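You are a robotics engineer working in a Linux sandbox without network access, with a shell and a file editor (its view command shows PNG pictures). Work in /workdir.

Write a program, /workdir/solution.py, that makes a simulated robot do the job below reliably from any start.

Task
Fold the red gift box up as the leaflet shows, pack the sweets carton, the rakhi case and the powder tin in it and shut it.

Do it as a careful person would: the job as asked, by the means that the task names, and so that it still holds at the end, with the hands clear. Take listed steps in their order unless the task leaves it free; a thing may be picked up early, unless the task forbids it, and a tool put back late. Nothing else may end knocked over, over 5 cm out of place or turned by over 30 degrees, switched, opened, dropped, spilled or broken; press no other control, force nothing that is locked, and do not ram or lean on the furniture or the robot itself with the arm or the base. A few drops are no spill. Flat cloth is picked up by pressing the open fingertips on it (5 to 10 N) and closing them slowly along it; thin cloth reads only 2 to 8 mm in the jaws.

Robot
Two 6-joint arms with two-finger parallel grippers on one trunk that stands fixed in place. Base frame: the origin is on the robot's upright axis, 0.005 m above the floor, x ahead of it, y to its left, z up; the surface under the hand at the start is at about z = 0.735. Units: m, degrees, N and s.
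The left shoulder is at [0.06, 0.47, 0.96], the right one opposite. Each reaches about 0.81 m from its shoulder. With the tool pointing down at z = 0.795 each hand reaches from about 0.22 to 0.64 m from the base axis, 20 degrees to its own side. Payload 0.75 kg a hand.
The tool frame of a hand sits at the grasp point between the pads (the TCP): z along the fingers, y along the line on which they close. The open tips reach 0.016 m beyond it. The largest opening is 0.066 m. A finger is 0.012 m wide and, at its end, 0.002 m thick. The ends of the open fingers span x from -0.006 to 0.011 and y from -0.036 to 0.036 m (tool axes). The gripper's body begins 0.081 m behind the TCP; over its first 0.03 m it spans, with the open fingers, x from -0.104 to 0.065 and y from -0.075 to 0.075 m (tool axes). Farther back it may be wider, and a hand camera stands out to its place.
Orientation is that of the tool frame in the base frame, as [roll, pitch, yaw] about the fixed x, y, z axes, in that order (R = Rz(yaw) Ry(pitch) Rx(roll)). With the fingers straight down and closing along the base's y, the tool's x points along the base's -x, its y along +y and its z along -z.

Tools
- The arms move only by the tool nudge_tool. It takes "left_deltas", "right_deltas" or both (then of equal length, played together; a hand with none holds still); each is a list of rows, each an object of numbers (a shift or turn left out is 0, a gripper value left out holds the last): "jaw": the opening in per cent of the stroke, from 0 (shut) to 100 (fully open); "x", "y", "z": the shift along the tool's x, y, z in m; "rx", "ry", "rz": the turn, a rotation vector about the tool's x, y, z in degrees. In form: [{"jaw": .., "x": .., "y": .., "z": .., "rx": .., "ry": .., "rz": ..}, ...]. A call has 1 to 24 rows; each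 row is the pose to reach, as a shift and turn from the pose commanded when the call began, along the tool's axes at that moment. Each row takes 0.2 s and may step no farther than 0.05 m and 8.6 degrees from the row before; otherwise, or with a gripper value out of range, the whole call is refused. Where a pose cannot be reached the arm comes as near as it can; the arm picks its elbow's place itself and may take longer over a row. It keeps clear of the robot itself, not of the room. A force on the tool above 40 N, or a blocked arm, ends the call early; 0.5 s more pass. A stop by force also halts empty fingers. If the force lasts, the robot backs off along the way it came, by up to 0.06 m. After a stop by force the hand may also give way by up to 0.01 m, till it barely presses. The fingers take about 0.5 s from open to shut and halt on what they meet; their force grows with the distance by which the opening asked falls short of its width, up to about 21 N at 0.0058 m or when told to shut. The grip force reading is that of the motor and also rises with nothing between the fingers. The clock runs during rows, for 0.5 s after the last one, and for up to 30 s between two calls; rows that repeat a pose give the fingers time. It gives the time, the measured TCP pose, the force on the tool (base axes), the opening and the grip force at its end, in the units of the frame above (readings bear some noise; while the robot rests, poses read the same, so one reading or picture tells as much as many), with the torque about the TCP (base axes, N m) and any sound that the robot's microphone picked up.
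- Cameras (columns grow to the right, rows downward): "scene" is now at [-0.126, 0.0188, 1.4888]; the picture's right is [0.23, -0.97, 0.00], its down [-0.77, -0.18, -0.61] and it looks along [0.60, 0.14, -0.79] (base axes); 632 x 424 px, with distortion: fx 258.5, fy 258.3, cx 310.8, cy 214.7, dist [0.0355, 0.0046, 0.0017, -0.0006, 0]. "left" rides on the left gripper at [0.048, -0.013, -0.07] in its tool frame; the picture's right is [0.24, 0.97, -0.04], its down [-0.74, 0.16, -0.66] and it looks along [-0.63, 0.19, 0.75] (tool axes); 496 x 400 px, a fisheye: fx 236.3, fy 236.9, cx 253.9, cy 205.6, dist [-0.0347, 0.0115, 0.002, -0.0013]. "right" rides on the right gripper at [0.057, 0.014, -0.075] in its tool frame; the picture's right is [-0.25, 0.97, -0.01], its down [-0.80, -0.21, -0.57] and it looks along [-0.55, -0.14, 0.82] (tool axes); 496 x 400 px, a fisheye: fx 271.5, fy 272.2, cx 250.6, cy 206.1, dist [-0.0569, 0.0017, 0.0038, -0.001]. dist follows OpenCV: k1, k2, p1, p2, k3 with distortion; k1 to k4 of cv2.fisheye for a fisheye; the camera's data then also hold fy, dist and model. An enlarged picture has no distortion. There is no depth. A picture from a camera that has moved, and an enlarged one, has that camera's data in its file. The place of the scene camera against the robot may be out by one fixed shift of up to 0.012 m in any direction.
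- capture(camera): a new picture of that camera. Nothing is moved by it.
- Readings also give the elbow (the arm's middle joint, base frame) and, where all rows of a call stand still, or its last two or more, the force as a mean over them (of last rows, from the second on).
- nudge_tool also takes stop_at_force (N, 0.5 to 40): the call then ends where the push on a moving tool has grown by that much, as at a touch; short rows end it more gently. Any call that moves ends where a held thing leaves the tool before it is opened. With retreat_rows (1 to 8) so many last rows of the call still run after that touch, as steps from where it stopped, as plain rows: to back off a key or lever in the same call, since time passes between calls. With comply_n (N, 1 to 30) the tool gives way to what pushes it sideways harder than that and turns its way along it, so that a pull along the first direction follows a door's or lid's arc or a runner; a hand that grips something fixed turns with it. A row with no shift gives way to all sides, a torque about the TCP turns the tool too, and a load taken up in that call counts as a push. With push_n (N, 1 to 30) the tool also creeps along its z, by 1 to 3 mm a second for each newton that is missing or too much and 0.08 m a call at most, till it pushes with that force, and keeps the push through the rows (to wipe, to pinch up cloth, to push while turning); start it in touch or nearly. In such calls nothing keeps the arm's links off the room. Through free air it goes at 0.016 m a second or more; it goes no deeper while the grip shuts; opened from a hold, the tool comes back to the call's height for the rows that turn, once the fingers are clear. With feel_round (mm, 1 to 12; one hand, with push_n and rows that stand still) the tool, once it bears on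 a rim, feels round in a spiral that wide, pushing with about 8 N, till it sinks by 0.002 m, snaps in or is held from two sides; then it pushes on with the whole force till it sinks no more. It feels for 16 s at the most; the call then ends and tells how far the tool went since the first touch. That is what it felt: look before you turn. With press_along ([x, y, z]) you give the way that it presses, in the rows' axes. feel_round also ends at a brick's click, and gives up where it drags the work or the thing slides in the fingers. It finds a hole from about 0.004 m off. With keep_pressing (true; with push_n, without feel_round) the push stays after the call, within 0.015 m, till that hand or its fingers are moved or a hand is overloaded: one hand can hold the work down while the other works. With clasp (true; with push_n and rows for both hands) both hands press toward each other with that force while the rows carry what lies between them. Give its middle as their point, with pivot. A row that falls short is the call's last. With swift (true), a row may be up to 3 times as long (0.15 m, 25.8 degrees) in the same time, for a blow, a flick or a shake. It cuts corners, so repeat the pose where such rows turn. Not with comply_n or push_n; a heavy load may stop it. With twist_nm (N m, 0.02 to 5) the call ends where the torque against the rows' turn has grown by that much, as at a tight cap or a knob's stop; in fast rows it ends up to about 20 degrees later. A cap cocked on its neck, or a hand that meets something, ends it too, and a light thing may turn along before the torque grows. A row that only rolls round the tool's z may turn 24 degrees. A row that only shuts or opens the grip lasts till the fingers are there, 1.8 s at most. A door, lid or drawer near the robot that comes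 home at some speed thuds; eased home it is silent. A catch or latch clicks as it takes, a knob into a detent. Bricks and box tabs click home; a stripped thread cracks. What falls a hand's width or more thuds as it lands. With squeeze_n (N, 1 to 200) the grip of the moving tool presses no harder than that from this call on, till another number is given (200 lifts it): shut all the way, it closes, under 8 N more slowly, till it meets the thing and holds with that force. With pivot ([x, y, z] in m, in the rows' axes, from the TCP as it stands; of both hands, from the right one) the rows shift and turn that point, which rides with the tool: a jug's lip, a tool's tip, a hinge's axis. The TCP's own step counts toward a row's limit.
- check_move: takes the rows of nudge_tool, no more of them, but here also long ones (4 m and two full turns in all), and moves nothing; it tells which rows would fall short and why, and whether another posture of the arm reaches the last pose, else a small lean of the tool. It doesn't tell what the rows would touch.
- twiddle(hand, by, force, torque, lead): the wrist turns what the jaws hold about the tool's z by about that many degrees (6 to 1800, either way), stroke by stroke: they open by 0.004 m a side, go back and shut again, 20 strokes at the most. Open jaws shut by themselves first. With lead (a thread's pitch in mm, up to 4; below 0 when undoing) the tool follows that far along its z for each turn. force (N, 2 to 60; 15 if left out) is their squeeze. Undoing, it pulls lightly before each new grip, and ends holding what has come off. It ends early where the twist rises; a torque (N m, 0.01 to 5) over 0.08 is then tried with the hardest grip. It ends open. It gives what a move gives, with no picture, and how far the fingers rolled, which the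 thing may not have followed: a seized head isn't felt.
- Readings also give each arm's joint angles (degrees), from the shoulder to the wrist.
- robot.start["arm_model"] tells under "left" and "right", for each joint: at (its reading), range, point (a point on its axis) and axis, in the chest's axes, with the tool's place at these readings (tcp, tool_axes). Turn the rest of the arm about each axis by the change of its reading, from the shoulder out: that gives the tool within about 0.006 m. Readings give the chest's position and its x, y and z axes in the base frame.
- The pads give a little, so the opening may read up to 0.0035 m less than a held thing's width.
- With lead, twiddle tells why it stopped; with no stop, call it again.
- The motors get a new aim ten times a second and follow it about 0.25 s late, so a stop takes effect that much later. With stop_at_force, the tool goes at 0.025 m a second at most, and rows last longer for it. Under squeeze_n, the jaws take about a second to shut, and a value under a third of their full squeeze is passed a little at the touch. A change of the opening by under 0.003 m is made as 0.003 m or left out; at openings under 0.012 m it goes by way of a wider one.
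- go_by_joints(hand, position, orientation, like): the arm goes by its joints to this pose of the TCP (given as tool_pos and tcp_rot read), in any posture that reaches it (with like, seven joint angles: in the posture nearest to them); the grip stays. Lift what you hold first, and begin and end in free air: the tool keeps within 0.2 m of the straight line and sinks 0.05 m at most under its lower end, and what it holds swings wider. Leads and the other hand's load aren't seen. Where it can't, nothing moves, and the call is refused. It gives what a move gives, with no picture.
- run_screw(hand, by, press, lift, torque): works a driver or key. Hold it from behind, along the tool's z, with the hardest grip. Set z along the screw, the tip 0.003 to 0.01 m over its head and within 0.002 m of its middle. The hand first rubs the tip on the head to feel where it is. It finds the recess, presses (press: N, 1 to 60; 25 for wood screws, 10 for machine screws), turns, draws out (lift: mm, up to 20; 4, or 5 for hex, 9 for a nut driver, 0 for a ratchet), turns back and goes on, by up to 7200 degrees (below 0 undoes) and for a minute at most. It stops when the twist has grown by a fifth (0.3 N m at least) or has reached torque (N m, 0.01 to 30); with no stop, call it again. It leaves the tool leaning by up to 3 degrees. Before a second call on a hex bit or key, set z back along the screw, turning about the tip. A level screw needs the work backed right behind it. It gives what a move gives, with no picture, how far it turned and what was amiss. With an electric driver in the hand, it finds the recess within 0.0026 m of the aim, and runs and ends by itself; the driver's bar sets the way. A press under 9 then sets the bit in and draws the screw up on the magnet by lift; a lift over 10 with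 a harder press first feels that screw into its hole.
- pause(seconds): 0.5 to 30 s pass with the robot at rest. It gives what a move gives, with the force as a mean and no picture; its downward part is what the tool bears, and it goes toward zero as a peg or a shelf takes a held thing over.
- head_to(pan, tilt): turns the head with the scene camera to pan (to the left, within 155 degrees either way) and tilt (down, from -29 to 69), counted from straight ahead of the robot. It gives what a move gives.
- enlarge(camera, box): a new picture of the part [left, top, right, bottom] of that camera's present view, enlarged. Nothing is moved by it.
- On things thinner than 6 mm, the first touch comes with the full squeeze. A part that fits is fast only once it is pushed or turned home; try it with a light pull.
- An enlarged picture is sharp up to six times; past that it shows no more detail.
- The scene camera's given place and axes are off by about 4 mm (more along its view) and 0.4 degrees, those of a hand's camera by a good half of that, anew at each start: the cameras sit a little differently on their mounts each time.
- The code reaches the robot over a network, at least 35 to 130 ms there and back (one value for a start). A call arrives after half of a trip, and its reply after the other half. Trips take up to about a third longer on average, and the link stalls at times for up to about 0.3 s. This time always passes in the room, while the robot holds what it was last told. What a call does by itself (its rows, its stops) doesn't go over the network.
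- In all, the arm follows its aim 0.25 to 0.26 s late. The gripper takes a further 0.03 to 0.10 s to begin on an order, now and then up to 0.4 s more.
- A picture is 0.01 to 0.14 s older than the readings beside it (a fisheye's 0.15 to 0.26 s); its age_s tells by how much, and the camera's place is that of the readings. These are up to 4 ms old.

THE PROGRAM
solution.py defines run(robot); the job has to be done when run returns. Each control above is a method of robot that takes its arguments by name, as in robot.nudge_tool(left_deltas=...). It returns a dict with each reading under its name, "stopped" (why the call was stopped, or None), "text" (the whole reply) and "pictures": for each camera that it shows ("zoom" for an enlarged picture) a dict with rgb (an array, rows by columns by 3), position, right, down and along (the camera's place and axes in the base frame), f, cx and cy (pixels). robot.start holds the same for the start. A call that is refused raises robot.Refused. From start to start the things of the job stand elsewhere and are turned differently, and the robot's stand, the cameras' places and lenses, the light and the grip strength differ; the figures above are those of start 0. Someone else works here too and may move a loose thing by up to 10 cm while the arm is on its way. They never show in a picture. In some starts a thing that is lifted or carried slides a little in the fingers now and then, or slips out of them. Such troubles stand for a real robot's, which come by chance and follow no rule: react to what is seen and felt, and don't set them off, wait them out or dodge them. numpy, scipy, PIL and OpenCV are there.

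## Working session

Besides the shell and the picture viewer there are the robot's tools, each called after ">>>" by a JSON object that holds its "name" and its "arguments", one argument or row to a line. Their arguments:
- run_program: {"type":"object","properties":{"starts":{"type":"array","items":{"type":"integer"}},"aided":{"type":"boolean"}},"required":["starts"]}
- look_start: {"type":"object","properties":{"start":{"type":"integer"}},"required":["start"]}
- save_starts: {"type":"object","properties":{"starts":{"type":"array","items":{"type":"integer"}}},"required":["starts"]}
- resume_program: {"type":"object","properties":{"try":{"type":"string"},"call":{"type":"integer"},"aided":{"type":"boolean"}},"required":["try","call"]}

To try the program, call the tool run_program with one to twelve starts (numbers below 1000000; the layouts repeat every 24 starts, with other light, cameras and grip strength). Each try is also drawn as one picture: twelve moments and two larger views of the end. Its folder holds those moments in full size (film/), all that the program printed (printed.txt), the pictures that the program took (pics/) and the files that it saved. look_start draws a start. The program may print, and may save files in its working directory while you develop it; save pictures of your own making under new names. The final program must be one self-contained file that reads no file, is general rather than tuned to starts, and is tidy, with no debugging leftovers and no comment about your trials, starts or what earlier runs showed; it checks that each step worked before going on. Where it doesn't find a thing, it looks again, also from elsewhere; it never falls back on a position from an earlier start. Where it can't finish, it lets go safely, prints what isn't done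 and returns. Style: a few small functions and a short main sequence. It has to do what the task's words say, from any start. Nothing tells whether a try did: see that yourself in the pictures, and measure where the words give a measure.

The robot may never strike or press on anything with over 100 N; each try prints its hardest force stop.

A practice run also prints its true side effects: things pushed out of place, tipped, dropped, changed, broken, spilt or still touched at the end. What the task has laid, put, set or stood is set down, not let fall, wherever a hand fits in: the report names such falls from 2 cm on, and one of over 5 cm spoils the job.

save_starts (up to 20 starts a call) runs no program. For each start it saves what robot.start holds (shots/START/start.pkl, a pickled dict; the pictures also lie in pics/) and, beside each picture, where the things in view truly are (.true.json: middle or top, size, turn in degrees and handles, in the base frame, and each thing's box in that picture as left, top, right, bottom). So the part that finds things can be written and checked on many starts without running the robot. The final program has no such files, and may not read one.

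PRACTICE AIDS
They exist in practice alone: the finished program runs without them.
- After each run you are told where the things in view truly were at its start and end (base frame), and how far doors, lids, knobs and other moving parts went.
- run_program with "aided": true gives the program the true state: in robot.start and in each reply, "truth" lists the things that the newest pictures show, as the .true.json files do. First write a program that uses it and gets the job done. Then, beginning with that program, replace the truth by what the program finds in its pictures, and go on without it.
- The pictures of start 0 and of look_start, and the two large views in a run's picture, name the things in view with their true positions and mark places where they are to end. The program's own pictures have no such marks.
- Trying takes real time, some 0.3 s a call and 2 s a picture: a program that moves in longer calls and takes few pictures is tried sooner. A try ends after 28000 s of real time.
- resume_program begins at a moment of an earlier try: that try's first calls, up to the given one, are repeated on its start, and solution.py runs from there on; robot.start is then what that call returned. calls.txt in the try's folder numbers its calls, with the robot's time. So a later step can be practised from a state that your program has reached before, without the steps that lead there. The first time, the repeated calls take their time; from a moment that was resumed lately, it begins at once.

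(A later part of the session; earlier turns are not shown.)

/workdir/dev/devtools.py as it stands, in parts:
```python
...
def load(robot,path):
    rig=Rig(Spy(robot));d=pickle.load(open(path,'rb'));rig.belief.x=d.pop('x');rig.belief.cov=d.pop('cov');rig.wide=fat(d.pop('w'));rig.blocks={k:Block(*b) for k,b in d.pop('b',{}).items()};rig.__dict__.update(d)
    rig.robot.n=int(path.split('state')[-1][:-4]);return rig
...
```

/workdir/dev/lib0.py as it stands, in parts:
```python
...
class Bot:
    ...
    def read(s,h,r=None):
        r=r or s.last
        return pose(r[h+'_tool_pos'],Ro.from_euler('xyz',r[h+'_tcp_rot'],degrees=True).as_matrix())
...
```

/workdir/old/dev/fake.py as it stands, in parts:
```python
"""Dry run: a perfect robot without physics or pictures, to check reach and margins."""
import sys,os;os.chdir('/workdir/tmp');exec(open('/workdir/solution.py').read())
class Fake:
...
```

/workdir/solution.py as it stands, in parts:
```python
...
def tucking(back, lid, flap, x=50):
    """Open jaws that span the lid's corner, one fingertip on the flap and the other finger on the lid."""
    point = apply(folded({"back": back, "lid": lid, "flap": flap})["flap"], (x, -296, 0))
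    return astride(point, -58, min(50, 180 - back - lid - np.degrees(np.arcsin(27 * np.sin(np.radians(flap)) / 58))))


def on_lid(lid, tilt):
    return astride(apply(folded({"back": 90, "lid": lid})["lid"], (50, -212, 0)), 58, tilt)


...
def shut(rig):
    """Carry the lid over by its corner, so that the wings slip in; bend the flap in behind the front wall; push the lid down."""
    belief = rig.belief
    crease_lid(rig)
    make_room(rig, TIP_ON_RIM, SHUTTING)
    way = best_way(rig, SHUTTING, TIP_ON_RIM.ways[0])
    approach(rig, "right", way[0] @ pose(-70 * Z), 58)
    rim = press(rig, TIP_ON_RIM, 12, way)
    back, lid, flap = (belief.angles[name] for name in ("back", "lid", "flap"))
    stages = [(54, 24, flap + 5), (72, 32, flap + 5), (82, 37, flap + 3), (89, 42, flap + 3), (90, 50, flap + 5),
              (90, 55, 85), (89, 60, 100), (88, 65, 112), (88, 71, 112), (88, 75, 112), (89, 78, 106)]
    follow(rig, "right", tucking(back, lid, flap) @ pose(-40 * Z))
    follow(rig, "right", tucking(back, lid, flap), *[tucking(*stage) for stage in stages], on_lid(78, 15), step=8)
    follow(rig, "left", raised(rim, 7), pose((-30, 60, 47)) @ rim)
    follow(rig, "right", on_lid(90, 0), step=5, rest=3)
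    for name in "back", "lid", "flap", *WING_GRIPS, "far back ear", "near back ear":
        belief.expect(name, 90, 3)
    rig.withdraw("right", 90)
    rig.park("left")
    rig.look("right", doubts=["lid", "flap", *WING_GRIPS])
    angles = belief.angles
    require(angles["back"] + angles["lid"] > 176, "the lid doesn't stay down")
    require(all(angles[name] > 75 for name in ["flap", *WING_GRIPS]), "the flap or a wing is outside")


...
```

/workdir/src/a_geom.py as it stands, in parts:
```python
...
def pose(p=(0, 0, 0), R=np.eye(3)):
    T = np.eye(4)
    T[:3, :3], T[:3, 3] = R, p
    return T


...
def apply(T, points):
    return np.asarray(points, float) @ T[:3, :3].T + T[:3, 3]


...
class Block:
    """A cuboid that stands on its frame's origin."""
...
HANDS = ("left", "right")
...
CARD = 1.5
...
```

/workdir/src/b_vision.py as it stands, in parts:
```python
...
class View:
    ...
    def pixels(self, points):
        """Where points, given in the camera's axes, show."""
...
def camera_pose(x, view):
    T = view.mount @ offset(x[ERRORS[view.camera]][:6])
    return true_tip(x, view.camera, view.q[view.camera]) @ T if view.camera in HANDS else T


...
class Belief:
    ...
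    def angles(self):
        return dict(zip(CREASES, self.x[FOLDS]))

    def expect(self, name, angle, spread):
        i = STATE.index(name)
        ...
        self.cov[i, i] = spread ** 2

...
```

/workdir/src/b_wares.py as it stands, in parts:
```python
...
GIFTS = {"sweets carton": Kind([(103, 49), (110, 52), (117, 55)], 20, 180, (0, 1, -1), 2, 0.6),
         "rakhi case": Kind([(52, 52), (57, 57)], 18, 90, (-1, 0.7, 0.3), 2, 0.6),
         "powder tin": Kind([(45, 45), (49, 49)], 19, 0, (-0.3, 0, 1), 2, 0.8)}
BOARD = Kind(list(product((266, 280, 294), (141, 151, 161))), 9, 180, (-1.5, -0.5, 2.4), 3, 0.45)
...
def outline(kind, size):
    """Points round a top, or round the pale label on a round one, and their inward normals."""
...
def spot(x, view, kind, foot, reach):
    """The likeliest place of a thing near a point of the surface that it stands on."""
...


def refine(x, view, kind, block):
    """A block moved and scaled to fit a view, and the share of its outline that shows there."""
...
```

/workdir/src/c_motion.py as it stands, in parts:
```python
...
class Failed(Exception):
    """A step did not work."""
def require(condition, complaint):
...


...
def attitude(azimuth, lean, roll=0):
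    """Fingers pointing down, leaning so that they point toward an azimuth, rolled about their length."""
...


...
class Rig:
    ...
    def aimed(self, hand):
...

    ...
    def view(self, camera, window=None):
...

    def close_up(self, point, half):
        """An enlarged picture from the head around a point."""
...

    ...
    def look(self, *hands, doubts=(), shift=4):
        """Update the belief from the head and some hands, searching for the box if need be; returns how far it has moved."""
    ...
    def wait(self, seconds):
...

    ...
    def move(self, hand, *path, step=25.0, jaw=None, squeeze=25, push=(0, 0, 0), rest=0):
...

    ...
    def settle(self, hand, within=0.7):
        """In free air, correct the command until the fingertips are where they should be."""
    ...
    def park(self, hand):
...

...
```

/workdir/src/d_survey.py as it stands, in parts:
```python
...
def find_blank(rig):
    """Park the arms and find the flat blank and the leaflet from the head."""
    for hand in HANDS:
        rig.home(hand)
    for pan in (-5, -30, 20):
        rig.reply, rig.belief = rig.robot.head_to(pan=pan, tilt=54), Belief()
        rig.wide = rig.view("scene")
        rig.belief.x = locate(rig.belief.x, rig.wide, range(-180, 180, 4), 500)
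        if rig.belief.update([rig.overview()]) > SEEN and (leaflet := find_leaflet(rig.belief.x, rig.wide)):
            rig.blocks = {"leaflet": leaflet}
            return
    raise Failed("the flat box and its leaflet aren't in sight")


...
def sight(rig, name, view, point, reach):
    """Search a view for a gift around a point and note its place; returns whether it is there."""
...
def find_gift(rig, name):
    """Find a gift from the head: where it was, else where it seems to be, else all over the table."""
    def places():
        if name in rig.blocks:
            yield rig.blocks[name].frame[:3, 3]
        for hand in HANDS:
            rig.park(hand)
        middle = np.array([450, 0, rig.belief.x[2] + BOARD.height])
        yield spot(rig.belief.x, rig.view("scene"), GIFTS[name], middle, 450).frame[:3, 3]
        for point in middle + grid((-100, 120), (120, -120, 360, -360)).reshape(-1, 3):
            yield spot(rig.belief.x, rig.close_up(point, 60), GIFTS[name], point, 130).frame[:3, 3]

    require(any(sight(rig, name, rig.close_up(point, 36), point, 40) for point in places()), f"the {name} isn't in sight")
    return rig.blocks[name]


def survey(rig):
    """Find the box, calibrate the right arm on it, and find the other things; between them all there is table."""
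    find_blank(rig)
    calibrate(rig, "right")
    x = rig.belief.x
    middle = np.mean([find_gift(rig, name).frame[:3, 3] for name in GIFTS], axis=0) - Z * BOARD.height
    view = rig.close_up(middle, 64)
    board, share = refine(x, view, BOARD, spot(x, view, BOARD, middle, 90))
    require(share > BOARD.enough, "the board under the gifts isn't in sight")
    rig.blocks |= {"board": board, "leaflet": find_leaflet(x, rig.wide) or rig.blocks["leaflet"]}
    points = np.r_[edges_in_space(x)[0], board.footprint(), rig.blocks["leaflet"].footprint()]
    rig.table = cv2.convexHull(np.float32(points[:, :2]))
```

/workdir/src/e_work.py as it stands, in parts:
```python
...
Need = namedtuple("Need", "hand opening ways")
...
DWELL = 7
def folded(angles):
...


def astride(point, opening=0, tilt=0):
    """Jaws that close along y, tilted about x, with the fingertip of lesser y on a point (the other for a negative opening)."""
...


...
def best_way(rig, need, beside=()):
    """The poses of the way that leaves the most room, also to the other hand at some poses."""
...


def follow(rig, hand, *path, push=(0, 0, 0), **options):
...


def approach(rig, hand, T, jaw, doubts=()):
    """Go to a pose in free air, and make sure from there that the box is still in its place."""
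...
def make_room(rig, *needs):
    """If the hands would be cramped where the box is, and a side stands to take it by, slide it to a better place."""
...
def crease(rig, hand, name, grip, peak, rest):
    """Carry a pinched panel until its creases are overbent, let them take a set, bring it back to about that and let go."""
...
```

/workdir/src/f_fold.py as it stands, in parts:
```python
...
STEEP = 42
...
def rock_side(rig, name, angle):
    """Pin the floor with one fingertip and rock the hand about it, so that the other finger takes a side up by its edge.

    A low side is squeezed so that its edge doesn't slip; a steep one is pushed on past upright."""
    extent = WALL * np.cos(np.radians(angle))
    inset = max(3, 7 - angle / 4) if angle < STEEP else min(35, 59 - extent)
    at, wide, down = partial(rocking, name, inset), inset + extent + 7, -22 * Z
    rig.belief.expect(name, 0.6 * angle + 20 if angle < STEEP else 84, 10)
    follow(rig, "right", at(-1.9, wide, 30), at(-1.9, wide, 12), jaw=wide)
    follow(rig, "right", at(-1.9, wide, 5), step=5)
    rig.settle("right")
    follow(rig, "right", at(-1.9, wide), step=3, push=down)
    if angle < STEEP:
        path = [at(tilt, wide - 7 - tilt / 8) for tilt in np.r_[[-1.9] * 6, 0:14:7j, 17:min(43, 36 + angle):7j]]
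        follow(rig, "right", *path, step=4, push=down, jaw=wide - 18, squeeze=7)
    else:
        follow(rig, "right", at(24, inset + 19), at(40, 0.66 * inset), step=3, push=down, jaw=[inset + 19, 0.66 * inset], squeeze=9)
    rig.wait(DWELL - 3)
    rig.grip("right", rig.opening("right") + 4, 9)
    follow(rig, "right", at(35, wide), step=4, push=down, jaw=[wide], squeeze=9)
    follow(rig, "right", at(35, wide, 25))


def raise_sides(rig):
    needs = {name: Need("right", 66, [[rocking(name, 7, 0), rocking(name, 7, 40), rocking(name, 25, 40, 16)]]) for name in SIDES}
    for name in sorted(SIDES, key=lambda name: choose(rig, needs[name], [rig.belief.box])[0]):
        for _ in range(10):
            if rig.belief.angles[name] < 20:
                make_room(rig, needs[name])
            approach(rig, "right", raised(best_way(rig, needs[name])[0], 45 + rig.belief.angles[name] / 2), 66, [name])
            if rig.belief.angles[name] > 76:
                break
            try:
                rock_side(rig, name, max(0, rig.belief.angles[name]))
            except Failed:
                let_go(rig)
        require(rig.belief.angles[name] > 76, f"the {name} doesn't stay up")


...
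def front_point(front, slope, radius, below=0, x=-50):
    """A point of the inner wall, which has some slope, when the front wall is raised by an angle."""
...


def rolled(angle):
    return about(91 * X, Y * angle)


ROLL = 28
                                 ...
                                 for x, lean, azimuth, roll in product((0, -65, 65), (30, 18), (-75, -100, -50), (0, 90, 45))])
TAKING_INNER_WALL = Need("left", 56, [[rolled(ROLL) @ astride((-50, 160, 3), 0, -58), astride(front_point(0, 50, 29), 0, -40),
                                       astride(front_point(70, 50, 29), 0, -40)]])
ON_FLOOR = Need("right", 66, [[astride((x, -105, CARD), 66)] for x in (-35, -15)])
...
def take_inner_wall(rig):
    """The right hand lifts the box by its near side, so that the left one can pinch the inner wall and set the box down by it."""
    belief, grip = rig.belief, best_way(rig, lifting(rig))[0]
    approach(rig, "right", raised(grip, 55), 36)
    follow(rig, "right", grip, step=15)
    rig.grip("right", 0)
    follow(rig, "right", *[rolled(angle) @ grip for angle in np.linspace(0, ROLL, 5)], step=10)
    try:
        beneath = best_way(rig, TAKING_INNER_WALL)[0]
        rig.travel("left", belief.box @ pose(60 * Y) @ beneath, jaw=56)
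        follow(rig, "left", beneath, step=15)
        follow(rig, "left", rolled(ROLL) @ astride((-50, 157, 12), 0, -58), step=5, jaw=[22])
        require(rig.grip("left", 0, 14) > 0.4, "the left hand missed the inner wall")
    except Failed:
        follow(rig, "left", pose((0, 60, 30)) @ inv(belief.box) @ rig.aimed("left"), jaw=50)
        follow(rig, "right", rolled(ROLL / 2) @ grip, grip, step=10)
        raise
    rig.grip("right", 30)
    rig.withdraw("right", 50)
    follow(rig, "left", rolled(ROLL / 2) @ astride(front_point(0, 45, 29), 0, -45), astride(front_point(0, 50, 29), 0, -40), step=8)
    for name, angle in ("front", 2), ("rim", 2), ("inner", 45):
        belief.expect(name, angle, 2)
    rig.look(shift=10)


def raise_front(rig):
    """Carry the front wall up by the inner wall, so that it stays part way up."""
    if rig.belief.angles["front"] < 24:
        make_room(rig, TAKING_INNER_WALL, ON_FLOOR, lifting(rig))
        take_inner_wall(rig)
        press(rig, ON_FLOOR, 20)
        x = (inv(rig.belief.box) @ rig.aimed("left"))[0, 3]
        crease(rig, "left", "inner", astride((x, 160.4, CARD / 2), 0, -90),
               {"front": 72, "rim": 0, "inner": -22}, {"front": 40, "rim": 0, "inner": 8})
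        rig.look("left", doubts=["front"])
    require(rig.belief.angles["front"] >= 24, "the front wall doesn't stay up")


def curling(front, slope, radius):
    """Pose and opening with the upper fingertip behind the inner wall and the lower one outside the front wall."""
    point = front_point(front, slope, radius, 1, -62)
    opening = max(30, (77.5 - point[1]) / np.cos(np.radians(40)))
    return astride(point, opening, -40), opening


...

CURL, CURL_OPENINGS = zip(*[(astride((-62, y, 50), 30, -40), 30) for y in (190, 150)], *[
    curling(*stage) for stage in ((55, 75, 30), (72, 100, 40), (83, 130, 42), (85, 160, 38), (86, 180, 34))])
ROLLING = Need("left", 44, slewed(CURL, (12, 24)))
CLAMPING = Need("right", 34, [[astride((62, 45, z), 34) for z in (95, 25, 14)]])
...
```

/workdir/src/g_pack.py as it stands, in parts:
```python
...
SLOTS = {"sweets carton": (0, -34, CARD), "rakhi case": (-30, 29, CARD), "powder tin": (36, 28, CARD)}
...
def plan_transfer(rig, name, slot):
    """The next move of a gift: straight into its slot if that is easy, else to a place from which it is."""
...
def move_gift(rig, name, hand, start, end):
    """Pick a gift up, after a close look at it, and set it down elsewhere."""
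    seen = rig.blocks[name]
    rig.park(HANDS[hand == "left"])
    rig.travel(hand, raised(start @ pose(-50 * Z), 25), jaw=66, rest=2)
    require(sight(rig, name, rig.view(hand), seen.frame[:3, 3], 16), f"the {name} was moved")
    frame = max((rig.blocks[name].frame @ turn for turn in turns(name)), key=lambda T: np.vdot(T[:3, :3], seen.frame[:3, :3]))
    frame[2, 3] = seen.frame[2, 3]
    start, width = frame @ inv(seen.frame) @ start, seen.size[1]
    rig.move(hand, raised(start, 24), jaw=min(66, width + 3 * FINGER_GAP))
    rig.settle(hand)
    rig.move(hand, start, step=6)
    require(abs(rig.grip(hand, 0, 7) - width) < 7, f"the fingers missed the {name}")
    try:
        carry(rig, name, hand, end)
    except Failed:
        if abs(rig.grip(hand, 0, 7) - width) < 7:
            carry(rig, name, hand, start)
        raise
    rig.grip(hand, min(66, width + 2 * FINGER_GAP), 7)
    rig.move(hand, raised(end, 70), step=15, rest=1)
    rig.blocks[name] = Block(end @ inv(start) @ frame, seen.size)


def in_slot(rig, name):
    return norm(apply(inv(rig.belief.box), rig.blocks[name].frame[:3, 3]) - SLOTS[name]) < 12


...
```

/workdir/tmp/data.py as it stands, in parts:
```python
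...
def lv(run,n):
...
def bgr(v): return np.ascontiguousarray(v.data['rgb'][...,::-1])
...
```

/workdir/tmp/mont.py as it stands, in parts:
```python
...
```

```bash
cd /workdir && ./lg 057 | tail -n +12
```

```text
 look 297 0.82 [ 413.6 -236.1 -4.3] (418, -234, 736, -4, 0) front 36/35.4 rim -1/3.7 inner 8/1.5
 look 300 0.84 [ 413.6 -236. -4.3] (418, -234, 736, -4, 0) rim -2/3.7 inner 9/1.5
 . l [-67. 214.5 29.6] [-62. 191.7 49. ] w30.4 F0.0 [0 1 4]
 302 {front 35, rim 4, inner 2, fs 80, ns 78, nfe 85} (418, -234, 736, -4, 0)
 . l [-65.2 175.4 30.5] [-60.3 152.7 49.7] w30.1 F0.0 [-7 11 4]
 304 {front 39, rim 4, inner 2, fs 80, ns 78, nfe 85} (418, -234, 736, -4, 0)
 . l [-65.8 140.1 54.2] [-60.8 117.5 73.5] w30.1 F0.0 [-8 13 3]
 306 {front 60, rim 6, inner 4, fs 80, ns 78, nfe 85} (418, -234, 736, -4, 0)
 . l [-65.5 111.2 72.2] [-60.5 88.5 91.3] w30.1 F0.0 [-9 15 2]
 308 {front 80, rim 6, inner 4, fs 79, ns 77, nfe 87} (418, -234, 736, -4, 0)
 . l [-63.1 82.4 69.5] [-58. 59.8 88.7] w30.1 F0.0 [-10 18 3]
 310 {front 93, rim 12, inner 10, fs 79, ns 77, nfe 103} (418, -234, 736, -4, 0)
 . l [-65.1 76.7 46.8] [-57.8 43.8 75.7] w44.4 F0.5 [-8 15 6]
 312 {front 96, rim 29, inner 18, fs 79, ns 77, nfe 116} (418, -234, 736, -4, 0)
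 . l [-65.3 75.2 36.5] [-57.9 42.1 65.7] w44.8 F1.6 [-8 13 7]
 314 {front 95, rim 47, inner 18, fs 78, ns 78, nfe 114} (418, -234, 736, -4, 0)
 . r [56.9 74.7 91.2] [56.7 40.8 91.6] w33.9 F0.2 [-7 -7 2]
 316 {front 94, rim 48, inner 17, fs 79, ns 79, nfe 112} (417, -238, 736, -5, 0)
 . r [65.6 85.4 50.4] [65.6 49.7 49.7] w35.7 F3.0 [-9 -4 32]
 320 {front 91, rim 81, inner 21, fs 92, ns 92, nfe 108} (420, -236, 736, -5, 0)
 . l [-68.5 125.9 81.3] [-61.5 92.8 109.7] w44.1 F0.0 [ 10 -15 -5]
 322 {front 91, rim 81, inner 23, fs 92, ns 92, nfe 107} (420, -236, 736, -5, 0)
 grip lock_front r 13 [68.2 78.5 45.8] [68.3 60.3 45.4] w18.2 F10.8 [-4 -2 22]
 324 {front 91, rim 50, inner 77} (423, -230, 736, -5, 0)
 . r [68.6 79.1 41.9] [68.7 64.1 41.4] w15.0 F8.4 [-10 -7 30]
 326 {front 91, rim 47, inner 99, fs 89, ns 92, nfe 95} (423, -230, 736, -5, 0)
 grip lock_front r 0 [69.1 78.7 37.9] [69.2 63.7 37.4] w15.0 F21.0 [-10 -5 26]
 328 {front 91, rim 53, inner 97} (423, -230, 736, -5, 0)
 look 332 0.79 [ 418.2 -240.1 -4.4] (422, -238, 736, -4, 0) front 90/90.3 rim 90/77.0 inner 90/103.4 fs 90/88.9 ffe 90/89.8 ns 90/90.3 nfe 90/89.8
 !! 338 heard click, click
 grip lock_front r 26 [61.6 87.1 26.6] [61.4 61.6 25.9] w25.5 F0.0 [ 2 0 -1]
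 342 {front 90, rim 90, inner 90} (419, -234, 736, -6, 0)
 . r [ 57.1 81.1 105.9] [ 57.3 55.6 105.8] w25.5 F0.0 [ 1 0 -7]
 344 {front 90, rim 90, inner 90, fs 89, ns 90, nfe 90} (419, -234, 736, -6, 0)
 look 346 0.79 [ 415.2 -236. -6.4] (419, -234, 736, -6, 0) 
== saved 346 next step 5 t=563
 352 end {back 0, lid 0, flap 0, fbe -1, fwing 1, nbe -1, nwing 0} (419, -234, 736, -6, 0)
```

```bash
cd /workdir && python3 - <<'E'
p='src/f_fold.py';s=open(p).read()
s=s.replace("0.66 * inset","0.55 * inset").replace("rig.wait(DWELL - 3)","rig.wait(4 if angle < STEEP else DWELL)").replace("else 84, 10)","else 86, 10)")
s=s.replace("rig.belief.angles[name] > 76","rig.belief.angles[name] > 82",1)
s=s.replace('''    opening = max(30, (77.5 - point[1]) / np.cos(np.radians(40)))''','''    opening = max(10, (77.5 - point[1]) / np.cos(np.radians(40)))''')
a=s.index("CURL, CURL_OPENINGS =");b=s.index("ROLLING =")
s=s[:a]+'''CURL, CURL_OPENINGS = zip(*[curling(*stage) for stage in (
    (21, 21, 56), (28, 28, 40), (50, 70, 39), (66, 98, 39), (78, 128, 37), (83, 155, 34), (85, 178, 31), (86, 195, 29))])
'''+s[b:]
s=s.replace('''astride(front_point(0, 50, 29), 0, -40),
                                       astride(front_point(70, 50, 29), 0, -40)]])''','''holding_inner_wall(0, 72),
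                                       holding_inner_wall(70, 60)]])''')
s=s.replace('''def rolled(''','''def holding_inner_wall(front, slope):
    return astride(front_point(front, slope, 29), 0, slope - 90)


def rolled(''')
s=s.replace("rolled(ROLL / 2) @ astride(front_point(0, 45, 29), 0, -45), astride(front_point(0, 50, 29), 0, -40)","rolled(ROLL / 2) @ holding_inner_wall(0, 45), holding_inner_wall(0, 50)")
s=s.replace('''        x = (inv(rig.belief.box) @ rig.aimed("left"))[0, 3]
        crease(rig, "left", "inner", astride((x, 160.4, CARD / 2), 0, -90),
               {"front": 72, "rim": 0, "inner": -22}, {"front": 40, "rim": 0, "inner": 8})
''','''        grip = astride(((inv(rig.belief.box) @ rig.aimed("left"))[0, 3], 160.4, CARD / 2), 0, -90)
        follow(rig, "left", folded({"inner": 73})["inner"] @ grip, step=5, rest=12)
        rig.belief.expect("inner", 70, 5)
        crease(rig, "left", "inner", grip, {"front": 72, "rim": 0, "inner": -10}, {"front": 40, "rim": 0, "inner": 15})
''')
open(p,'w').write(s)
E
./rs 057_start0 346 5
```

```text
(no output)
```

>>> {"name": "resume_program", "arguments": {
  "try": "057_start0",
  "call": 346,
  "aided": true
}}

```text
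start 0: the program ran to its end; ended at 978 s after 225 calls; force stops 0; side effects: none; picture: runs/058_start0/film.png
truly, at the start (base frame, m): red gift box middle [0.392, -0.141, 0.736], turned -170.0 degrees; sweets carton middle [0.325, 0.17, 0.755], turned 86.0 degrees; red gift box inside top [0.392, -0.143, 0.737], turned -170.0 degrees; rakhi case middle [0.399, 0.114, 0.754], turned 105.0 degrees; powder tin middle [0.504, 0.105, 0.755], turned 9.0 degrees; small project board middle [0.41, 0.135, 0.741], turned 84.0 degrees; red gift box back wall middle [0.41, -0.241, 0.736], turned to 0.0 degrees (shut 90.0, open 0.0); red gift box inner wall middle [0.364, 0.013, 0.736], turned to -0.0 degrees (shut 90.0, open 0.0); red gift box lid middle [0.427, -0.336, 0.736], turned to -0.0 degrees (shut 90.0, open 0.0); red gift box wall top middle [0.369, -0.014, 0.736], turned to -0.1 degrees (shut 90.0, open 0.0); red gift box left back ear middle [0.524, -0.219, 0.736], turned to 0.0 degrees (shut 90.0, open 0.0); red gift box right back ear middle [0.295, -0.26, 0.736], turned to 0.0 degrees (shut 90.0, open 0.0); red gift box front wall middle [0.374, -0.042, 0.736], turned to 0.0 degrees (shut 90.0, open 0.0); red gift box left side middle [0.507, -0.121, 0.736], turned to 0.1 degrees (shut 90.0, open 0.0); red gift box left lid wing middle [0.533, -0.321, 0.736], turned to 0.0 degrees (shut 90.0, open 0.0); red gift box right side middle [0.277, -0.162, 0.736], turned to -0.0 degrees (shut 90.0, open 0.0)
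truly, at the end (base frame, m): red gift box middle [0.434, -0.182, 0.736], turned 173.0 degrees; sweets carton middle [0.43, -0.216, 0.747], turned -7.0 degrees; red gift box inside top [0.434, -0.183, 0.737], turned 173.0 degrees; rakhi case middle [0.409, -0.147, 0.746], turned 173.0 degrees; powder tin middle [0.504, 0.103, 0.753], turned 9.0 degrees; red gift box wall top middle [0.444, -0.11, 0.788], turned to 95.0 degrees (shut 90.0, open 0.0); red gift box right front ear middle [0.382, -0.102, 0.762], turned to 89.6 degrees (shut 90.0, open 0.0); red gift box inner wall middle [0.443, -0.113, 0.762], turned to 84.2 degrees (shut 90.0, open 0.0); red gift box front wall middle [0.444, -0.108, 0.762], turned to 89.5 degrees (shut 90.0, open 0.0); red gift box right side middle [0.344, -0.17, 0.762], turned to 89.7 degrees (shut 90.0, open 0.0); red gift box right back ear middle [0.362, -0.247, 0.762], turned to 86.4 degrees (shut 90.0, open 0.0); red gift box left side middle [0.525, -0.194, 0.762], turned to 89.7 degrees (shut 90.0, open 0.0); red gift box back wall middle [0.422, -0.277, 0.751], turned to 36.3 degrees (shut 90.0, open 0.0); red gift box left back ear middle [0.488, -0.263, 0.762], turned to 86.4 degrees (shut 90.0, open 0.0); red gift box right lid wing middle [0.327, -0.321, 0.835], turned to 86.0 degrees (shut 90.0, open 0.0); red gift box lid middle [0.413, -0.345, 0.819], turned to 11.2 degrees (shut 90.0, open 0.0)
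truly, parts that move: red gift box back wall turns from 90 (shut) to 0 (open) degrees: 0 at the start, -2.2 to 90.5 on the way, 36.3 at the end; red gift box inner wall turns from 90 (shut) to 0 (open) degrees: -0 at the start, -9.5 to 103.5 on the way, 84.2 at the end; red gift box lid turns from 90 (shut) to 0 (open) degrees: -0 at the start, -1.1 to 27.8 on the way, 11.2 at the end; red gift box wall top turns from 90 (shut) to 0 (open) degrees: -0.1 at the start, -3.1 to 96.2 on the way, 95 at the end; red gift box left back ear turns from 90 (shut) to 0 (open) degrees: 0 at the start, -0.8 to 141.8 on the way, 86.4 at the end; red gift box right back ear turns from 90 (shut) to 0 (open) degrees: 0 at the start, -0.9 to 142.7 on the way, 86.4 at the end; red gift box front wall turns from 90 (shut) to 0 (open) degrees: 0 at the start, -0.1 to 96 on the way, 89.5 at the end; red gift box left side turns from 90 (shut) to 0 (open) degrees: 0.1 at the start, 0.1 to 91.5 on the way, 89.7 at the end
```

```bash
cd /workdir && ./lg 058
```

```text
 slide [ 404.5 -219.9] -2
 look 349 0.8 [ 415.3 -236.1 -6.4] (419, -234, 736, -6, 0) front 90/89.5 rim 89/89.7 inner 89/89.5 fs 90/89.3 ffe 90/89.6 ns 90/90.3 nfe 90/89.6
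 grip slide r 0 [92.3 0.5 26.3] [91.3 0.5 26.3] w1.0 F21.3 [1 0 5]
 look 356 0.78 [ 406.4 -219.5 -1.8] (410, -217, 736, -2, 0) 
 look 360 0.82 [ 406.5 -219.5 -1.9] (410, -217, 736, -2, 0) 
 look 369 0.77 [ 406.5 -219.6 -1.7] (409, -217, 737, -2, 1) 
 grip bend r 0 [ 89.4 -119.6 30.5] [ 90.8 -119.6 30.5] w1.4 F11.0 [-8 -4 3]
 wait [ 62. -32.1 31.3] [ 60.9 -33. 31.3] w1.4 F10.7 [12 5 -8]
 375 peak {fs 89, fbe 142} (410, -217, 738, -1, 1)
 look 380 0.83 [ 407.1 -218.6 -1.4] (410, -216, 736, -1, 0) fbe 85/83.6
 look 383 0.8 [ 406.9 -218.3 -1.4] (410, -216, 736, -1, 0) 
 grip bend r 0 [ -90.5 -117.2 31.2] [ -91.9 -117.2 31.2] w1.4 F10.6 [-4 -1 1]
 wait [-63.6 -35.3 31.1] [-62.5 -36.1 31.1] w1.4 F11.3 [ 7 5 -6]
 389 peak {ns 90, nbe 143} (410, -216, 736, -1, 0)
 look 394 0.83 [ 407. -217.7 -1.3] (410, -215, 736, -1, 0) nbe 85/84.2
== saved 396 next step 6 t=658
 slide [ 429.7 -187.9] -9
 look 399 0.77 [ 405.4 -213.1 -1.5] (409, -211, 736, -1, 0) 
 grip slide r 0 [90.5 1. 25. ] [89.5 1. 24.9] w1.0 F21.0 [-3 -2 4]
 look 406 0.76 [ 429.7 -188. -9.2] (433, -186, 736, -9, 0) 
 look 410 0.77 [ 429.4 -188. -9.2] (433, -186, 736, -9, 0) 
 look 418 0.77 [ 427.7 -187.9 -8.9] (433, -183, 755, -9, 15) 
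 grip raise_back r 0 [ 1. -283. 79.] [ 1. -283.8 77.9] w1.4 F13.3 [0 0 1]
 wait [ 1.8 8.8 200.4] [ 1.8 7.6 201. ] w1.4 F12.8 [-10 -12 0]
 427 peak {back 90, lid 28, flap 2} (434, -184, 736, -9, 0)
 look 432 0.77 [ 429.7 -185.9 -8.9] (433, -184, 736, -9, 0) rim 90/95.6 inner 90/84.7 back 41/40.6 lid 12/11.8 flap 7/6.9
 look 435 0.73 [ 429.7 -186. -8.9] (433, -184, 736, -9, 0) rim 90/95.6 inner 90/84.7
 grip bend r 0 [ 122.8 -177.9 120.5] [ 122.8 -179. 119.7] w1.4 F11.0 [11 -2 0]
 wait [ 59.3 -163.4 131.7] [ 60.1 -162.4 132.4] w1.4 F11.7 [10 1 -4]
 441 peak {lid 9, fwing 144} (434, -184, 736, -8, 0)
 look 446 0.7 [ 430. -185.7 -8.7] (434, -184, 736, -8, 0) rim 89/95.8 inner 90/84.6 flap 7/-3.9 fwing 86/84.8
 look 449 0.68 [ 429.9 -185.4 -8.8] (434, -184, 736, -8, 0) rim 89/95.8 inner 90/84.6 flap 7/-3.9
 grip bend r 0 [-114.9 -181.1 119.4] [-114.9 -182.2 118.5] w1.4 F10.7 [ 1 -4 1]
 wait [ -56.9 -170.4 130.1] [ -57.6 -169.5 130.8] w1.4 F11.8 [-10 -2 2]
 455 peak {lid 2, nwing 146} (436, -184, 736, -7, 0)
 look 460 0.76 [ 430.9 -186.2 -7.7] (435, -184, 736, -8, 0) rim 90/96.0 inner 90/84.5 flap 7/-6.8 nwing 88/86.0
 look 463 0.74 [ 430.9 -186.2 -7.7] (435, -184, 736, -8, 0) rim 90/96.0 inner 90/84.5 flap 7/-6.8
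 grip bend r 0 [ 20.9 -227.4 161.8] [ 20.9 -228.6 160.9] w1.4 F11.6 [ 1 -2 3]
 wait [ 22. -201.6 136.3] [ 22. -202.3 137.5] w1.4 F11.5 [-6 -6 3]
 468 peak {lid 15, flap 104} (435, -184, 736, -7, 0)
 look 473 0.77 [ 430.3 -186.1 -8. ] (434, -184, 736, -8, 0) rim 90/96.2 inner 90/84.3 back 35/? flap 62/60.8
== saved 475 next step 7 t=820
 look 478 0.66 [ 430.1 -184.2 -7.8] (434, -182, 736, -7, 0) rim 90/95.0 inner 90/84.2
 grip move_gift l 0 [-184.5 333.4 9.9] [-131.4 336.5 9.7] w53.2 F5.5 [-2 3 4]
 look 502 0.67 [ 430.3 -184.2 -7.8] (434, -182, 736, -7, 0) rim 90/95.0 inner 90/84.2
 grip move_gift r 0 [-156.2 171.9 2.1] [-149.5 119.2 2.5] w53.2 F6.1 [2 5 5]
 look 517 0.68 [ 430.2 -184.1 -7.8] (434, -182, 736, -7, 0) rim 90/95.0 inner 90/84.2
== saved 518 next step 8 t=896
 look 521 0.67 [ 430.3 -184.1 -7.8] (434, -182, 736, -7, 0) rim 90/95.0 inner 90/84.2
 grip move_gift l 0 [-88.2 313.3 9.3] [-66.8 262.3 9. ] w55.3 F6.0 [ 0 -2 3]
 look 542 0.7 [ 430.5 -184.1 -7.8] (434, -182, 736, -7, 0) rim 90/95.0 inner 90/84.2
 grip move_gift r 0 [-193.9 157.4 0.5] [-149.8 124. 0.5] w55.3 F5.9 [-4 -9 3]
 look 562 0.68 [ 430.5 -184. -7.8] (434, -182, 736, -7, 0) rim 90/95.0 inner 90/84.2
== saved 563 next step 9 t=965
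 look 566 0.68 [ 430.5 -184. -7.9] (434, -182, 736, -7, 0) rim 90/95.0 inner 89/84.2
MISHAP the powder tin was moved [pack, move_gift, require]
== saved 570 mishap t=978
 571 end {front 90, rim 95, inner 84, back 36, lid 11, fs 90, fbe 86, ns 90, nfe 90, nbe 86, nwing 86} (434, -182, 736, -7, 0)
```

```bash
cd /workdir && cat tmp/data.py | cut -c1-220; ls runs/058_start0/v5[67]*; cat > tmp/t1.py <<'E'
exec(open('/workdir/tmp/data.py').read())
v=lv('058_start0',570);x=v.x
d=pickle.load(open('/workdir/runs/058_start0/state570.pkl','rb'));B={k:Block(*b) for k,b in d['b'].items()}
k=GIFTS['powder tin'];print(B['powder tin'].frame[:3,3],x[2])
b=spot(x,v,k,B['powder tin'].frame[:3,3],16);b2,sh=refine(x,v,k,b);print(b.frame[:3,3],b2.frame[:3,3],b2.size,sh)
im=np.ascontiguousarray(v.data['rgb'][...,::-1])
for bb,c in((B['powder tin'],(255,0,0)),(b2,(0,255,0))):
    for p in v.pixels(apply(inv(camera_pose(x,v))@bb.frame,outline(k,bb.size)[0]+Z*k.height)): cv2.circle(im,tuple(p.round().astype(int)),1,c,-1)
cv2.imwrite('/workdir/tmp/m.png',cv2.resize(im,None,fx=1.5,fy=1.5))
E
python3 tmp/t1.py
```

```text
import glob,os
os.chdir('/workdir/tmp')
exec(''.join(open(f).read() for f in sorted(glob.glob('/workdir/src/*.py'))))
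import pickle,time,sys
from mont import mont
np.set_printoptions(precision=1,suppress=True,linewidth=200)
log=print
def lv(run,n):
    d=pickle.load(open(glob.glob('/workdir/runs/%s/v%03d.pkl'%(run,n))[0],'rb'));d['data']['rgb']=cv2.imdecode(d['data']['rgb'],1)
    v=View(d['camera'],d['data'],d['q'],d['openings']);v.truth={t['name']:t for t in d['truth']};v.x=d['x'];v.cov=d['cov'].astype(float);v.n=n;return v
def allv(run): return [lv(run,int(os.path.basename(f)[1:-4])) for f in sorted(glob.glob('/workdir/runs/%s/v*.pkl'%run))]
RUNS={s:'%s_start%d'%('050' if s in(0,9) else '051',s) for s in range(12)}
def bgr(v): return np.ascontiguousarray(v.data['rgb'][...,::-1])
def overlay(x,v):
    im=bgr(v);i,px,n,o=visible_edges(x,v)
    for p,k in zip(px,o): cv2.circle(im,(int(round(p[0])),int(round(p[1]))),1,(255,0,0) if k else (0,255,0),-1)
    return im
import json
def TRUE(s):
    T={}
    for f in glob.glob('/workdir/shots/%d/pics/*.true.json'%s): T.update({t['name']:t for t in json.load(open(f))['things']})
    return T
runs/058_start0/v561.pkl
runs/058_start0/v562.pkl
runs/058_start0/v563.pkl
runs/058_start0/v565.pkl
runs/058_start0/v566.pkl
runs/058_start0/v567.pkl
runs/058_start0/v570.pkl
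runs/058_start0/v571.pkl
[ 400.5 -160.8  756.3] 736.7787460154733
[ 396.5 -144.8  756.3] [ 397.6 -146.6  756.3] [45.3 45.3 19. ] 0.5333333333333333
```

```bash
cd /workdir && cat > tmp/t1.py <<'E'
exec(open('/workdir/tmp/data.py').read())
ims=[bgr(lv('058_start0',n)) for n in (567,570)]
cv2.imwrite('/workdir/tmp/m.png',np.hstack(ims))
E
python3 tmp/t1.py
```

```text
(no output)
```

View /workdir/tmp/m.png

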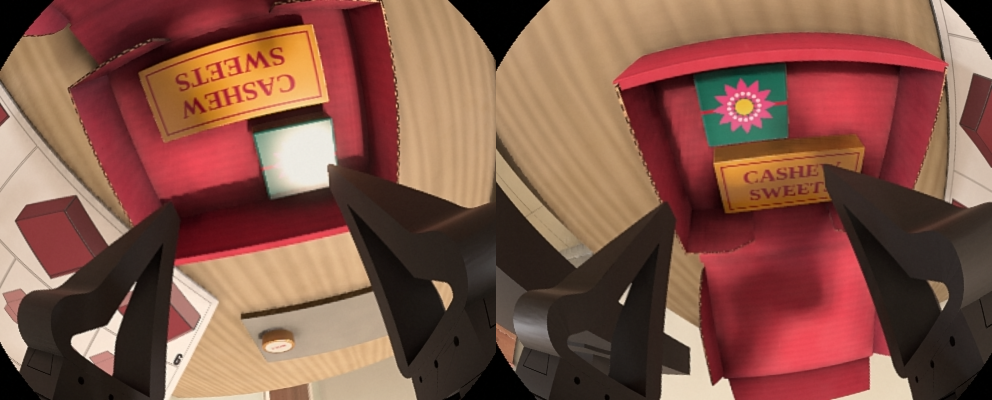

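```bash
cd /workdir && python3 - <<'E'
p='src/g_pack.py';s=open(p).read()
a=s.index('def in_slot(')
s=s[:a]+'''def in_box(rig, name):
    return apply(inv(rig.belief.box), rig.blocks[name].frame[:3, 3])


def look_into_box(rig, name, point, reach):
    """Whether the right hand's camera shows a gift near a point of the box's floor, from one side or, past any glare, another."""
    rig.park("left")
    for azimuth in 90, 20:
        approach(rig, "right", best_way(rig, Need("right", 66, [[pose(100 * Z, attitude(azimuth, 0))]]))[0], 66)
        if sight(rig, name, rig.view("right"), apply(rig.belief.box, point), reach):
            return True
    return False


PACKING = Need("right", 66, [[pose(slot, attitude(0, 0)) for slot in SLOTS.values()]])


def pack(rig, name):
    """Bring a gift into its slot, by way of a place between the hands if no one hold will do."""
    def in_slot():
        return norm(in_box(rig, name) - SLOTS[name]) < 12

    for _ in range(5):
        require(in_slot() and look_into_box(rig, name, SLOTS[name], 16) or find_gift(rig, name)
                or look_into_box(rig, name, Z * CARD, 70), f"the {name} isn't in sight")
        if in_slot():
            return
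        rig.look()
        make_room(rig, PACKING)
        move_gift(rig, name, *plan_transfer(rig, name, rig.belief.box @ pose(SLOTS[name])))
    raise Failed(f"the {name} isn't in its place")

'''
s=s.replace('''    rig.settle(hand)
    rig.move(hand, start, step=6)''','''    rig.settle(hand)
    rig.view(hand)
    rig.move(hand, start, step=6)''')
open(p,'w').write(s)
p='src/d_survey.py';s=open(p).read()
s=s.replace('''    require(any(sight(rig, name, rig.close_up(point, 36), point, 40) for point in places()), f"the {name} isn't in sight")
    return rig.blocks[name]
''','''    return any(sight(rig, name, rig.close_up(point, 36), point, 40) for point in places())
''')
s=s.replace('''    middle = np.mean([find_gift(rig, name).frame[:3, 3] for name in GIFTS], axis=0) - Z * BOARD.height
''','''    for name in GIFTS:
        require(find_gift(rig, name), f"the {name} isn't in sight")
    middle = np.mean([rig.blocks[name].frame[:3, 3] for name in GIFTS], axis=0) - Z * BOARD.height
''')
s=s.replace('"""Find a gift from the head: where it was, else where it seems to be, else all over the table."""','"""Whether the head finds a gift: where it was, else where it seems to be, else anywhere on the table."""')
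s=s.replace('''        if name in rig.blocks:
            yield rig.blocks[name].frame[:3, 3]
        for hand in HANDS:
            rig.park(hand)
''','''        for hand in HANDS:
            rig.park(hand)
            if name in rig.blocks:
                yield rig.blocks[name].frame[:3, 3]
''')
open(p,'w').write(s)
E
./rs 058_start0 563 9
```

```text
(no output)
```

>>> {"name": "resume_program", "arguments": {
  "try": "058_start0",
  "call": 563,
  "aided": true
}}

```text
start 0: the program ran to its end; ended at 1097 s after 71 calls; force stops 0; side effects: none; picture: runs/059_start0/film.png
truly, at the start (base frame, m): red gift box middle [0.392, -0.141, 0.736], turned -170.0 degrees; sweets carton middle [0.325, 0.17, 0.755], turned 86.0 degrees; red gift box inside top [0.392, -0.143, 0.737], turned -170.0 degrees; rakhi case middle [0.399, 0.114, 0.754], turned 105.0 degrees; powder tin middle [0.504, 0.105, 0.755], turned 9.0 degrees; small project board middle [0.41, 0.135, 0.741], turned 84.0 degrees; red gift box back wall middle [0.41, -0.241, 0.736], turned to 0.0 degrees (shut 90.0, open 0.0); red gift box inner wall middle [0.364, 0.013, 0.736], turned to -0.0 degrees (shut 90.0, open 0.0); red gift box lid middle [0.427, -0.336, 0.736], turned to -0.0 degrees (shut 90.0, open 0.0); red gift box wall top middle [0.369, -0.014, 0.736], turned to -0.1 degrees (shut 90.0, open 0.0); red gift box left back ear middle [0.524, -0.219, 0.736], turned to 0.0 degrees (shut 90.0, open 0.0); red gift box right back ear middle [0.295, -0.26, 0.736], turned to 0.0 degrees (shut 90.0, open 0.0); red gift box front wall middle [0.374, -0.042, 0.736], turned to 0.0 degrees (shut 90.0, open 0.0); red gift box left side middle [0.507, -0.121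, 0.736], turned to 0.1 degrees (shut 90.0, open 0.0); red gift box left lid wing middle [0.533, -0.321, 0.736], turned to 0.0 degrees (shut 90.0, open 0.0); red gift box right side middle [0.277, -0.162, 0.736], turned to -0.0 degrees (shut 90.0, open 0.0)
truly, at the end (base frame, m): red gift box middle [0.44, -0.187, 0.736], turned 177.0 degrees; sweets carton middle [0.436, -0.223, 0.747], turned -3.0 degrees; red gift box inside top [0.44, -0.189, 0.737], turned 177.0 degrees; rakhi case middle [0.411, -0.155, 0.746], turned 177.0 degrees; powder tin middle [0.476, -0.166, 0.746], turned 95.0 degrees; red gift box lid flap middle [0.442, -0.144, 0.883], turned to 49.3 degrees (shut 90.0, open 0.0); red gift box left lid wing middle [0.527, -0.206, 0.824], turned to 87.2 degrees (shut 90.0, open 0.0); red gift box lid middle [0.438, -0.218, 0.836], turned to 54.2 degrees (shut 90.0, open 0.0); red gift box wall top middle [0.444, -0.115, 0.788], turned to 96.6 degrees (shut 90.0, open 0.0); red gift box inner wall middle [0.444, -0.118, 0.762], turned to 82.6 degrees (shut 90.0, open 0.0); red gift box left side middle [0.531, -0.192, 0.762], turned to 89.8 degrees (shut 90.0, open 0.0); red gift box front wall middle [0.444, -0.113, 0.762], turned to 89.5 degrees (shut 90.0, open 0.0); red gift box right lid wing middle [0.351, -0.196, 0.824], turned to 87.2 degrees (shut 90.0, open 0.0); red gift box left back ear middle [0.499, -0.263, 0.762], turned to 89.2 degrees (shut 90.0, open 0.0); red gift box right front ear middle [0.382, -0.112, 0.762], turned to 89.6 degrees (shut 90.0, open 0.0); red gift box back wall middle [0.436, -0.265, 0.762], turned to 82.1 degrees (shut 90.0, open 0.0)
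truly, parts that move: red gift box back wall turns from 90 (shut) to 0 (open) degrees: 0 at the start, -6.7 to 90.5 on the way, 82.1 at the end; red gift box inner wall turns from 90 (shut) to 0 (open) degrees: -0 at the start, -0 to 84.2 on the way, 82.6 at the end; red gift box lid turns from 90 (shut) to 0 (open) degrees: -0 at the start, -1.1 to 86.8 on the way, 54.2 at the end; red gift box wall top turns from 90 (shut) to 0 (open) degrees: -0.1 at the start, -0.1 to 96.6 on the way, 96.6 at the end; red gift box left back ear turns from 90 (shut) to 0 (open) degrees: 0 at the start, -0.7 to 141.8 on the way, 89.2 at the end; red gift box right back ear turns from 90 (shut) to 0 (open) degrees: 0 at the start, -0.9 to 142.7 on the way, 88.4 at the end; red gift box front wall turns from 90 (shut) to 0 (open) degrees: 0 at the start, 0 to 90.5 on the way, 89.5 at the end; red gift box left side turns from 90 (shut) to 0 (open) degrees: 0.1 at the start, 0.1 to 89.8 on the way, 89.8 at the end
```

```bash
cd /workdir && ./lg 059
```

```text
 look 565 0.72 [ 430.5 -184. -7.8] (434, -182, 736, -7, 0) front 90/89.5 rim 90/95.0 inner 90/84.2 back 34/36.3 lid 15/11.2 flap 63/? fs 92/89.7 ffe 90/? fbe 85/86.4 fwing 85/? ns 89/89.7 nfe 90/89.6 nbe 85/86.4 nwing 88/86.0
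 grip move_gift l 0 [ 33.2 272. 11.2] [ 27.1 316. 11.2] w44.4 F5.8 [-6 6 3]
 look 590 0.7 [ 430.6 -184.2 -7.7] (434, -182, 736, -7, 0) 
 grip move_gift r 0 [-195.8 198.9 1.3] [-160.4 172. 1.3] w44.4 F5.9 [3 6 4]
 look 608 0.67 [ 430.6 -184. -7.8] (434, -182, 736, -7, 0) rim 90/95.0 inner 89/84.2
== saved 609 next step 10 t=1047
 look 613 0.69 [ 430.6 -184.3 -7.7] (434, -182, 736, -7, 0) rim 90/95.0
 look 617 0.74 [ 430. -184.2 -7.6] (434, -182, 736, -7, 0) rim 90/95.0 inner 89/84.2
 look 633 0.57 [ 436.4 -189.3 -3.4] (440, -187, 736, -3, 0) rim 90/96.6 inner 89/82.6 back 87/82.1 lid 45/54.2 flap 60/49.3 fbe 90/89.2 fwing 90/87.2 nbe 90/? nwing 36/87.2
MISHAP the lid doesnt stay down [shut, require]
== saved 633 mishap t=1094
 634 end {front 90, rim 97, inner 83, back 82, lid 54, flap 49, fs 90, fbe 89, fwing 87, nfe 90, nwing 87} (440, -187, 736, -3, 0)
```

```bash
cd /workdir && sed -i "s/^TRACE=.*/TRACE={'shut':('back','lid','flap','far wing','near wing')}/" dev/e1.py && awk '/^def run/,0' runs/049_start0/solution.py | cut -c1-240| head -24; ./lg 049 | cut -c1-150 | tail -32; ./rs 059_start0 609 10; python3 - <<'E'
s=open('/workdir/solution.py').read()
s=s.replace('''    follow(rig, "right", tucking(back, lid, flap), *[tucking(*stage) for stage in stages], on_lid(78, 15), step=8)
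''','''    P=[tucking(back, lid, flap), *[tucking(*stage) for stage in stages], on_lid(78, 15)]
    for i,j in((0,3),(3,6),(6,7),(7,8),(8,9),(9,10),(10,12),(12,13)): follow(rig, "right", *P[i:j], step=8)
''')
open('/workdir/solution.py','w').write(s)
E
```

```text
def run(robot):
    rig=load(robot,'/workdir/runs/046_start0/state511.pkl');bel=rig.belief;B=bel.box
    def pin(z): return B@pose((-55,70,z),attitude(-65,36,90))
    h='left';rig.rise(h,70);rig.travel(h,pin(68));rig.settle(h,1);rig.move(h,[pin(53.5)],step=4,push=-12*Z);log(fing(rig,h))
    h='right';W=58
    def vee(b,l,f,out=0,r=27):
        p=apply(panel_frames(np.eye(4),{'back':b,'lid':l,'flap':f})['flap'],(50,-269-r,0))
        return astride(B,p,-W,min(50,180-b-l-np.degrees(np.arcsin(r*np.sin(np.radians(f))/W))),way)@pose(-out*Z)
    def poses(k):
        nonlocal way;way=k;return [vee(37,16,60),vee(90,78,100)]
    way=0;way=rig.roomiest(h,(0,1),poses)
    A=bel.angles;b,l,f=A['back'],A['lid'],A['flap']
    rig.travel(h,vee(b,l,f,40),jaw=W,squeeze_n=200)
    for S in([(b,l,f),(54,24,f+5),(72,32,f+5),(82,37,f+3),(89,42,f+3),(90,50,f+5)],[(90,55,85),(89,60,100),(88,65,112)],[(88,71,112)],[(88,75,112),(89,78,106)]):
        rig.move(h,[vee(*s) for s in S],step=8);tr(rig,S[-1],'scene',*N);log(fing(rig,h))
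    save(rig)
    def top(l,t): return astride(B,apply(panel_frames(np.eye(4),{'back':90,'lid':l})['lid'],(50,-269+60,0)),W,t,way)
    rig.move(h,[top(78,15)],step=8);tr(rig,'B off','scene',*N)
    rig.move('left',[pin(60),pose((-30,60,40))@pin(60)])
    rig.move(h,[top(90,3)],step=5);tr(rig,'down','scene',*N);log(fing(rig,h));save(rig)
    rig.move(h,[top(90,-1)],step=5,push=-15*Z,rest=3);tr(rig,'pressed','scene',*N);log(fing(rig,h))
    rig.rise(h,200);rig.wait(5);tr(rig,'free','scene',*N);save(rig)
[-56. 70.7 54. ] [-56. 70.7 54. ] w0.0 F11.7 [ 4 -9 11]
521 (90, 50, np.float64(67.60610850967444)) {flap 70.5, lid 48.5} ([0.397, -0.178, 0.736], 3.0, 0)
[ 53.9 58. 133.6] [ 53.6 1.5 118.9] w58.4 F0.5 [-9 -6 0]
523 (88, 65, 112) {flap 98.7, lid 68.5} ([0.397, -0.178, 0.736], 3.0, 0)
[53.8 57.6 93.1] [54. -0.8 91.1] w58.4 F1.1 [-6 -4 4]
525 (88, 71, 112) {flap 102.7, lid 73.8} ([0.397, -0.178, 0.736], 3.0, 0)
[53.5 60.5 78.8] [53.5 1.9 82.8] w58.8 F1.5 [-7 -5 2]
527 (89, 78, 106) {flap 98.4, lid 81.6} ([0.397, -0.179, 0.736], 3.0, 0)
[53.3 65. 57.3] [53.3 8.1 70.5] w58.4 F0.8 [-9 -8 2]
saved at call 527
529 B off {flap 95.7, lid 80.8} ([0.397, -0.179, 0.736], 3.0, 0)
532 down {lid 93.0, flap 86.9, fbe 89.5, back 87.7} ([0.397, -0.179, 0.736], 3.0, 0)
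[54.1 65.1 55.9] [54.1 6.8 52.8] w58.4 F0.1 [-8 -8 2]
saved at call 532
534 pressed {lid 94.7, flap 85.1, fbe 89.5, back 87.8} ([0.394, -0.18, 0.736], 3.0, 0)
[51.2 63.3 48.5] [51.3 5.6 49.9] w57.7 F0.1 [2 2 9]
537 free {flap 85.2, lid 94.7, fbe 89.5} ([0.392, -0.181, 0.736], 2.0, 0)
saved at call 537
```

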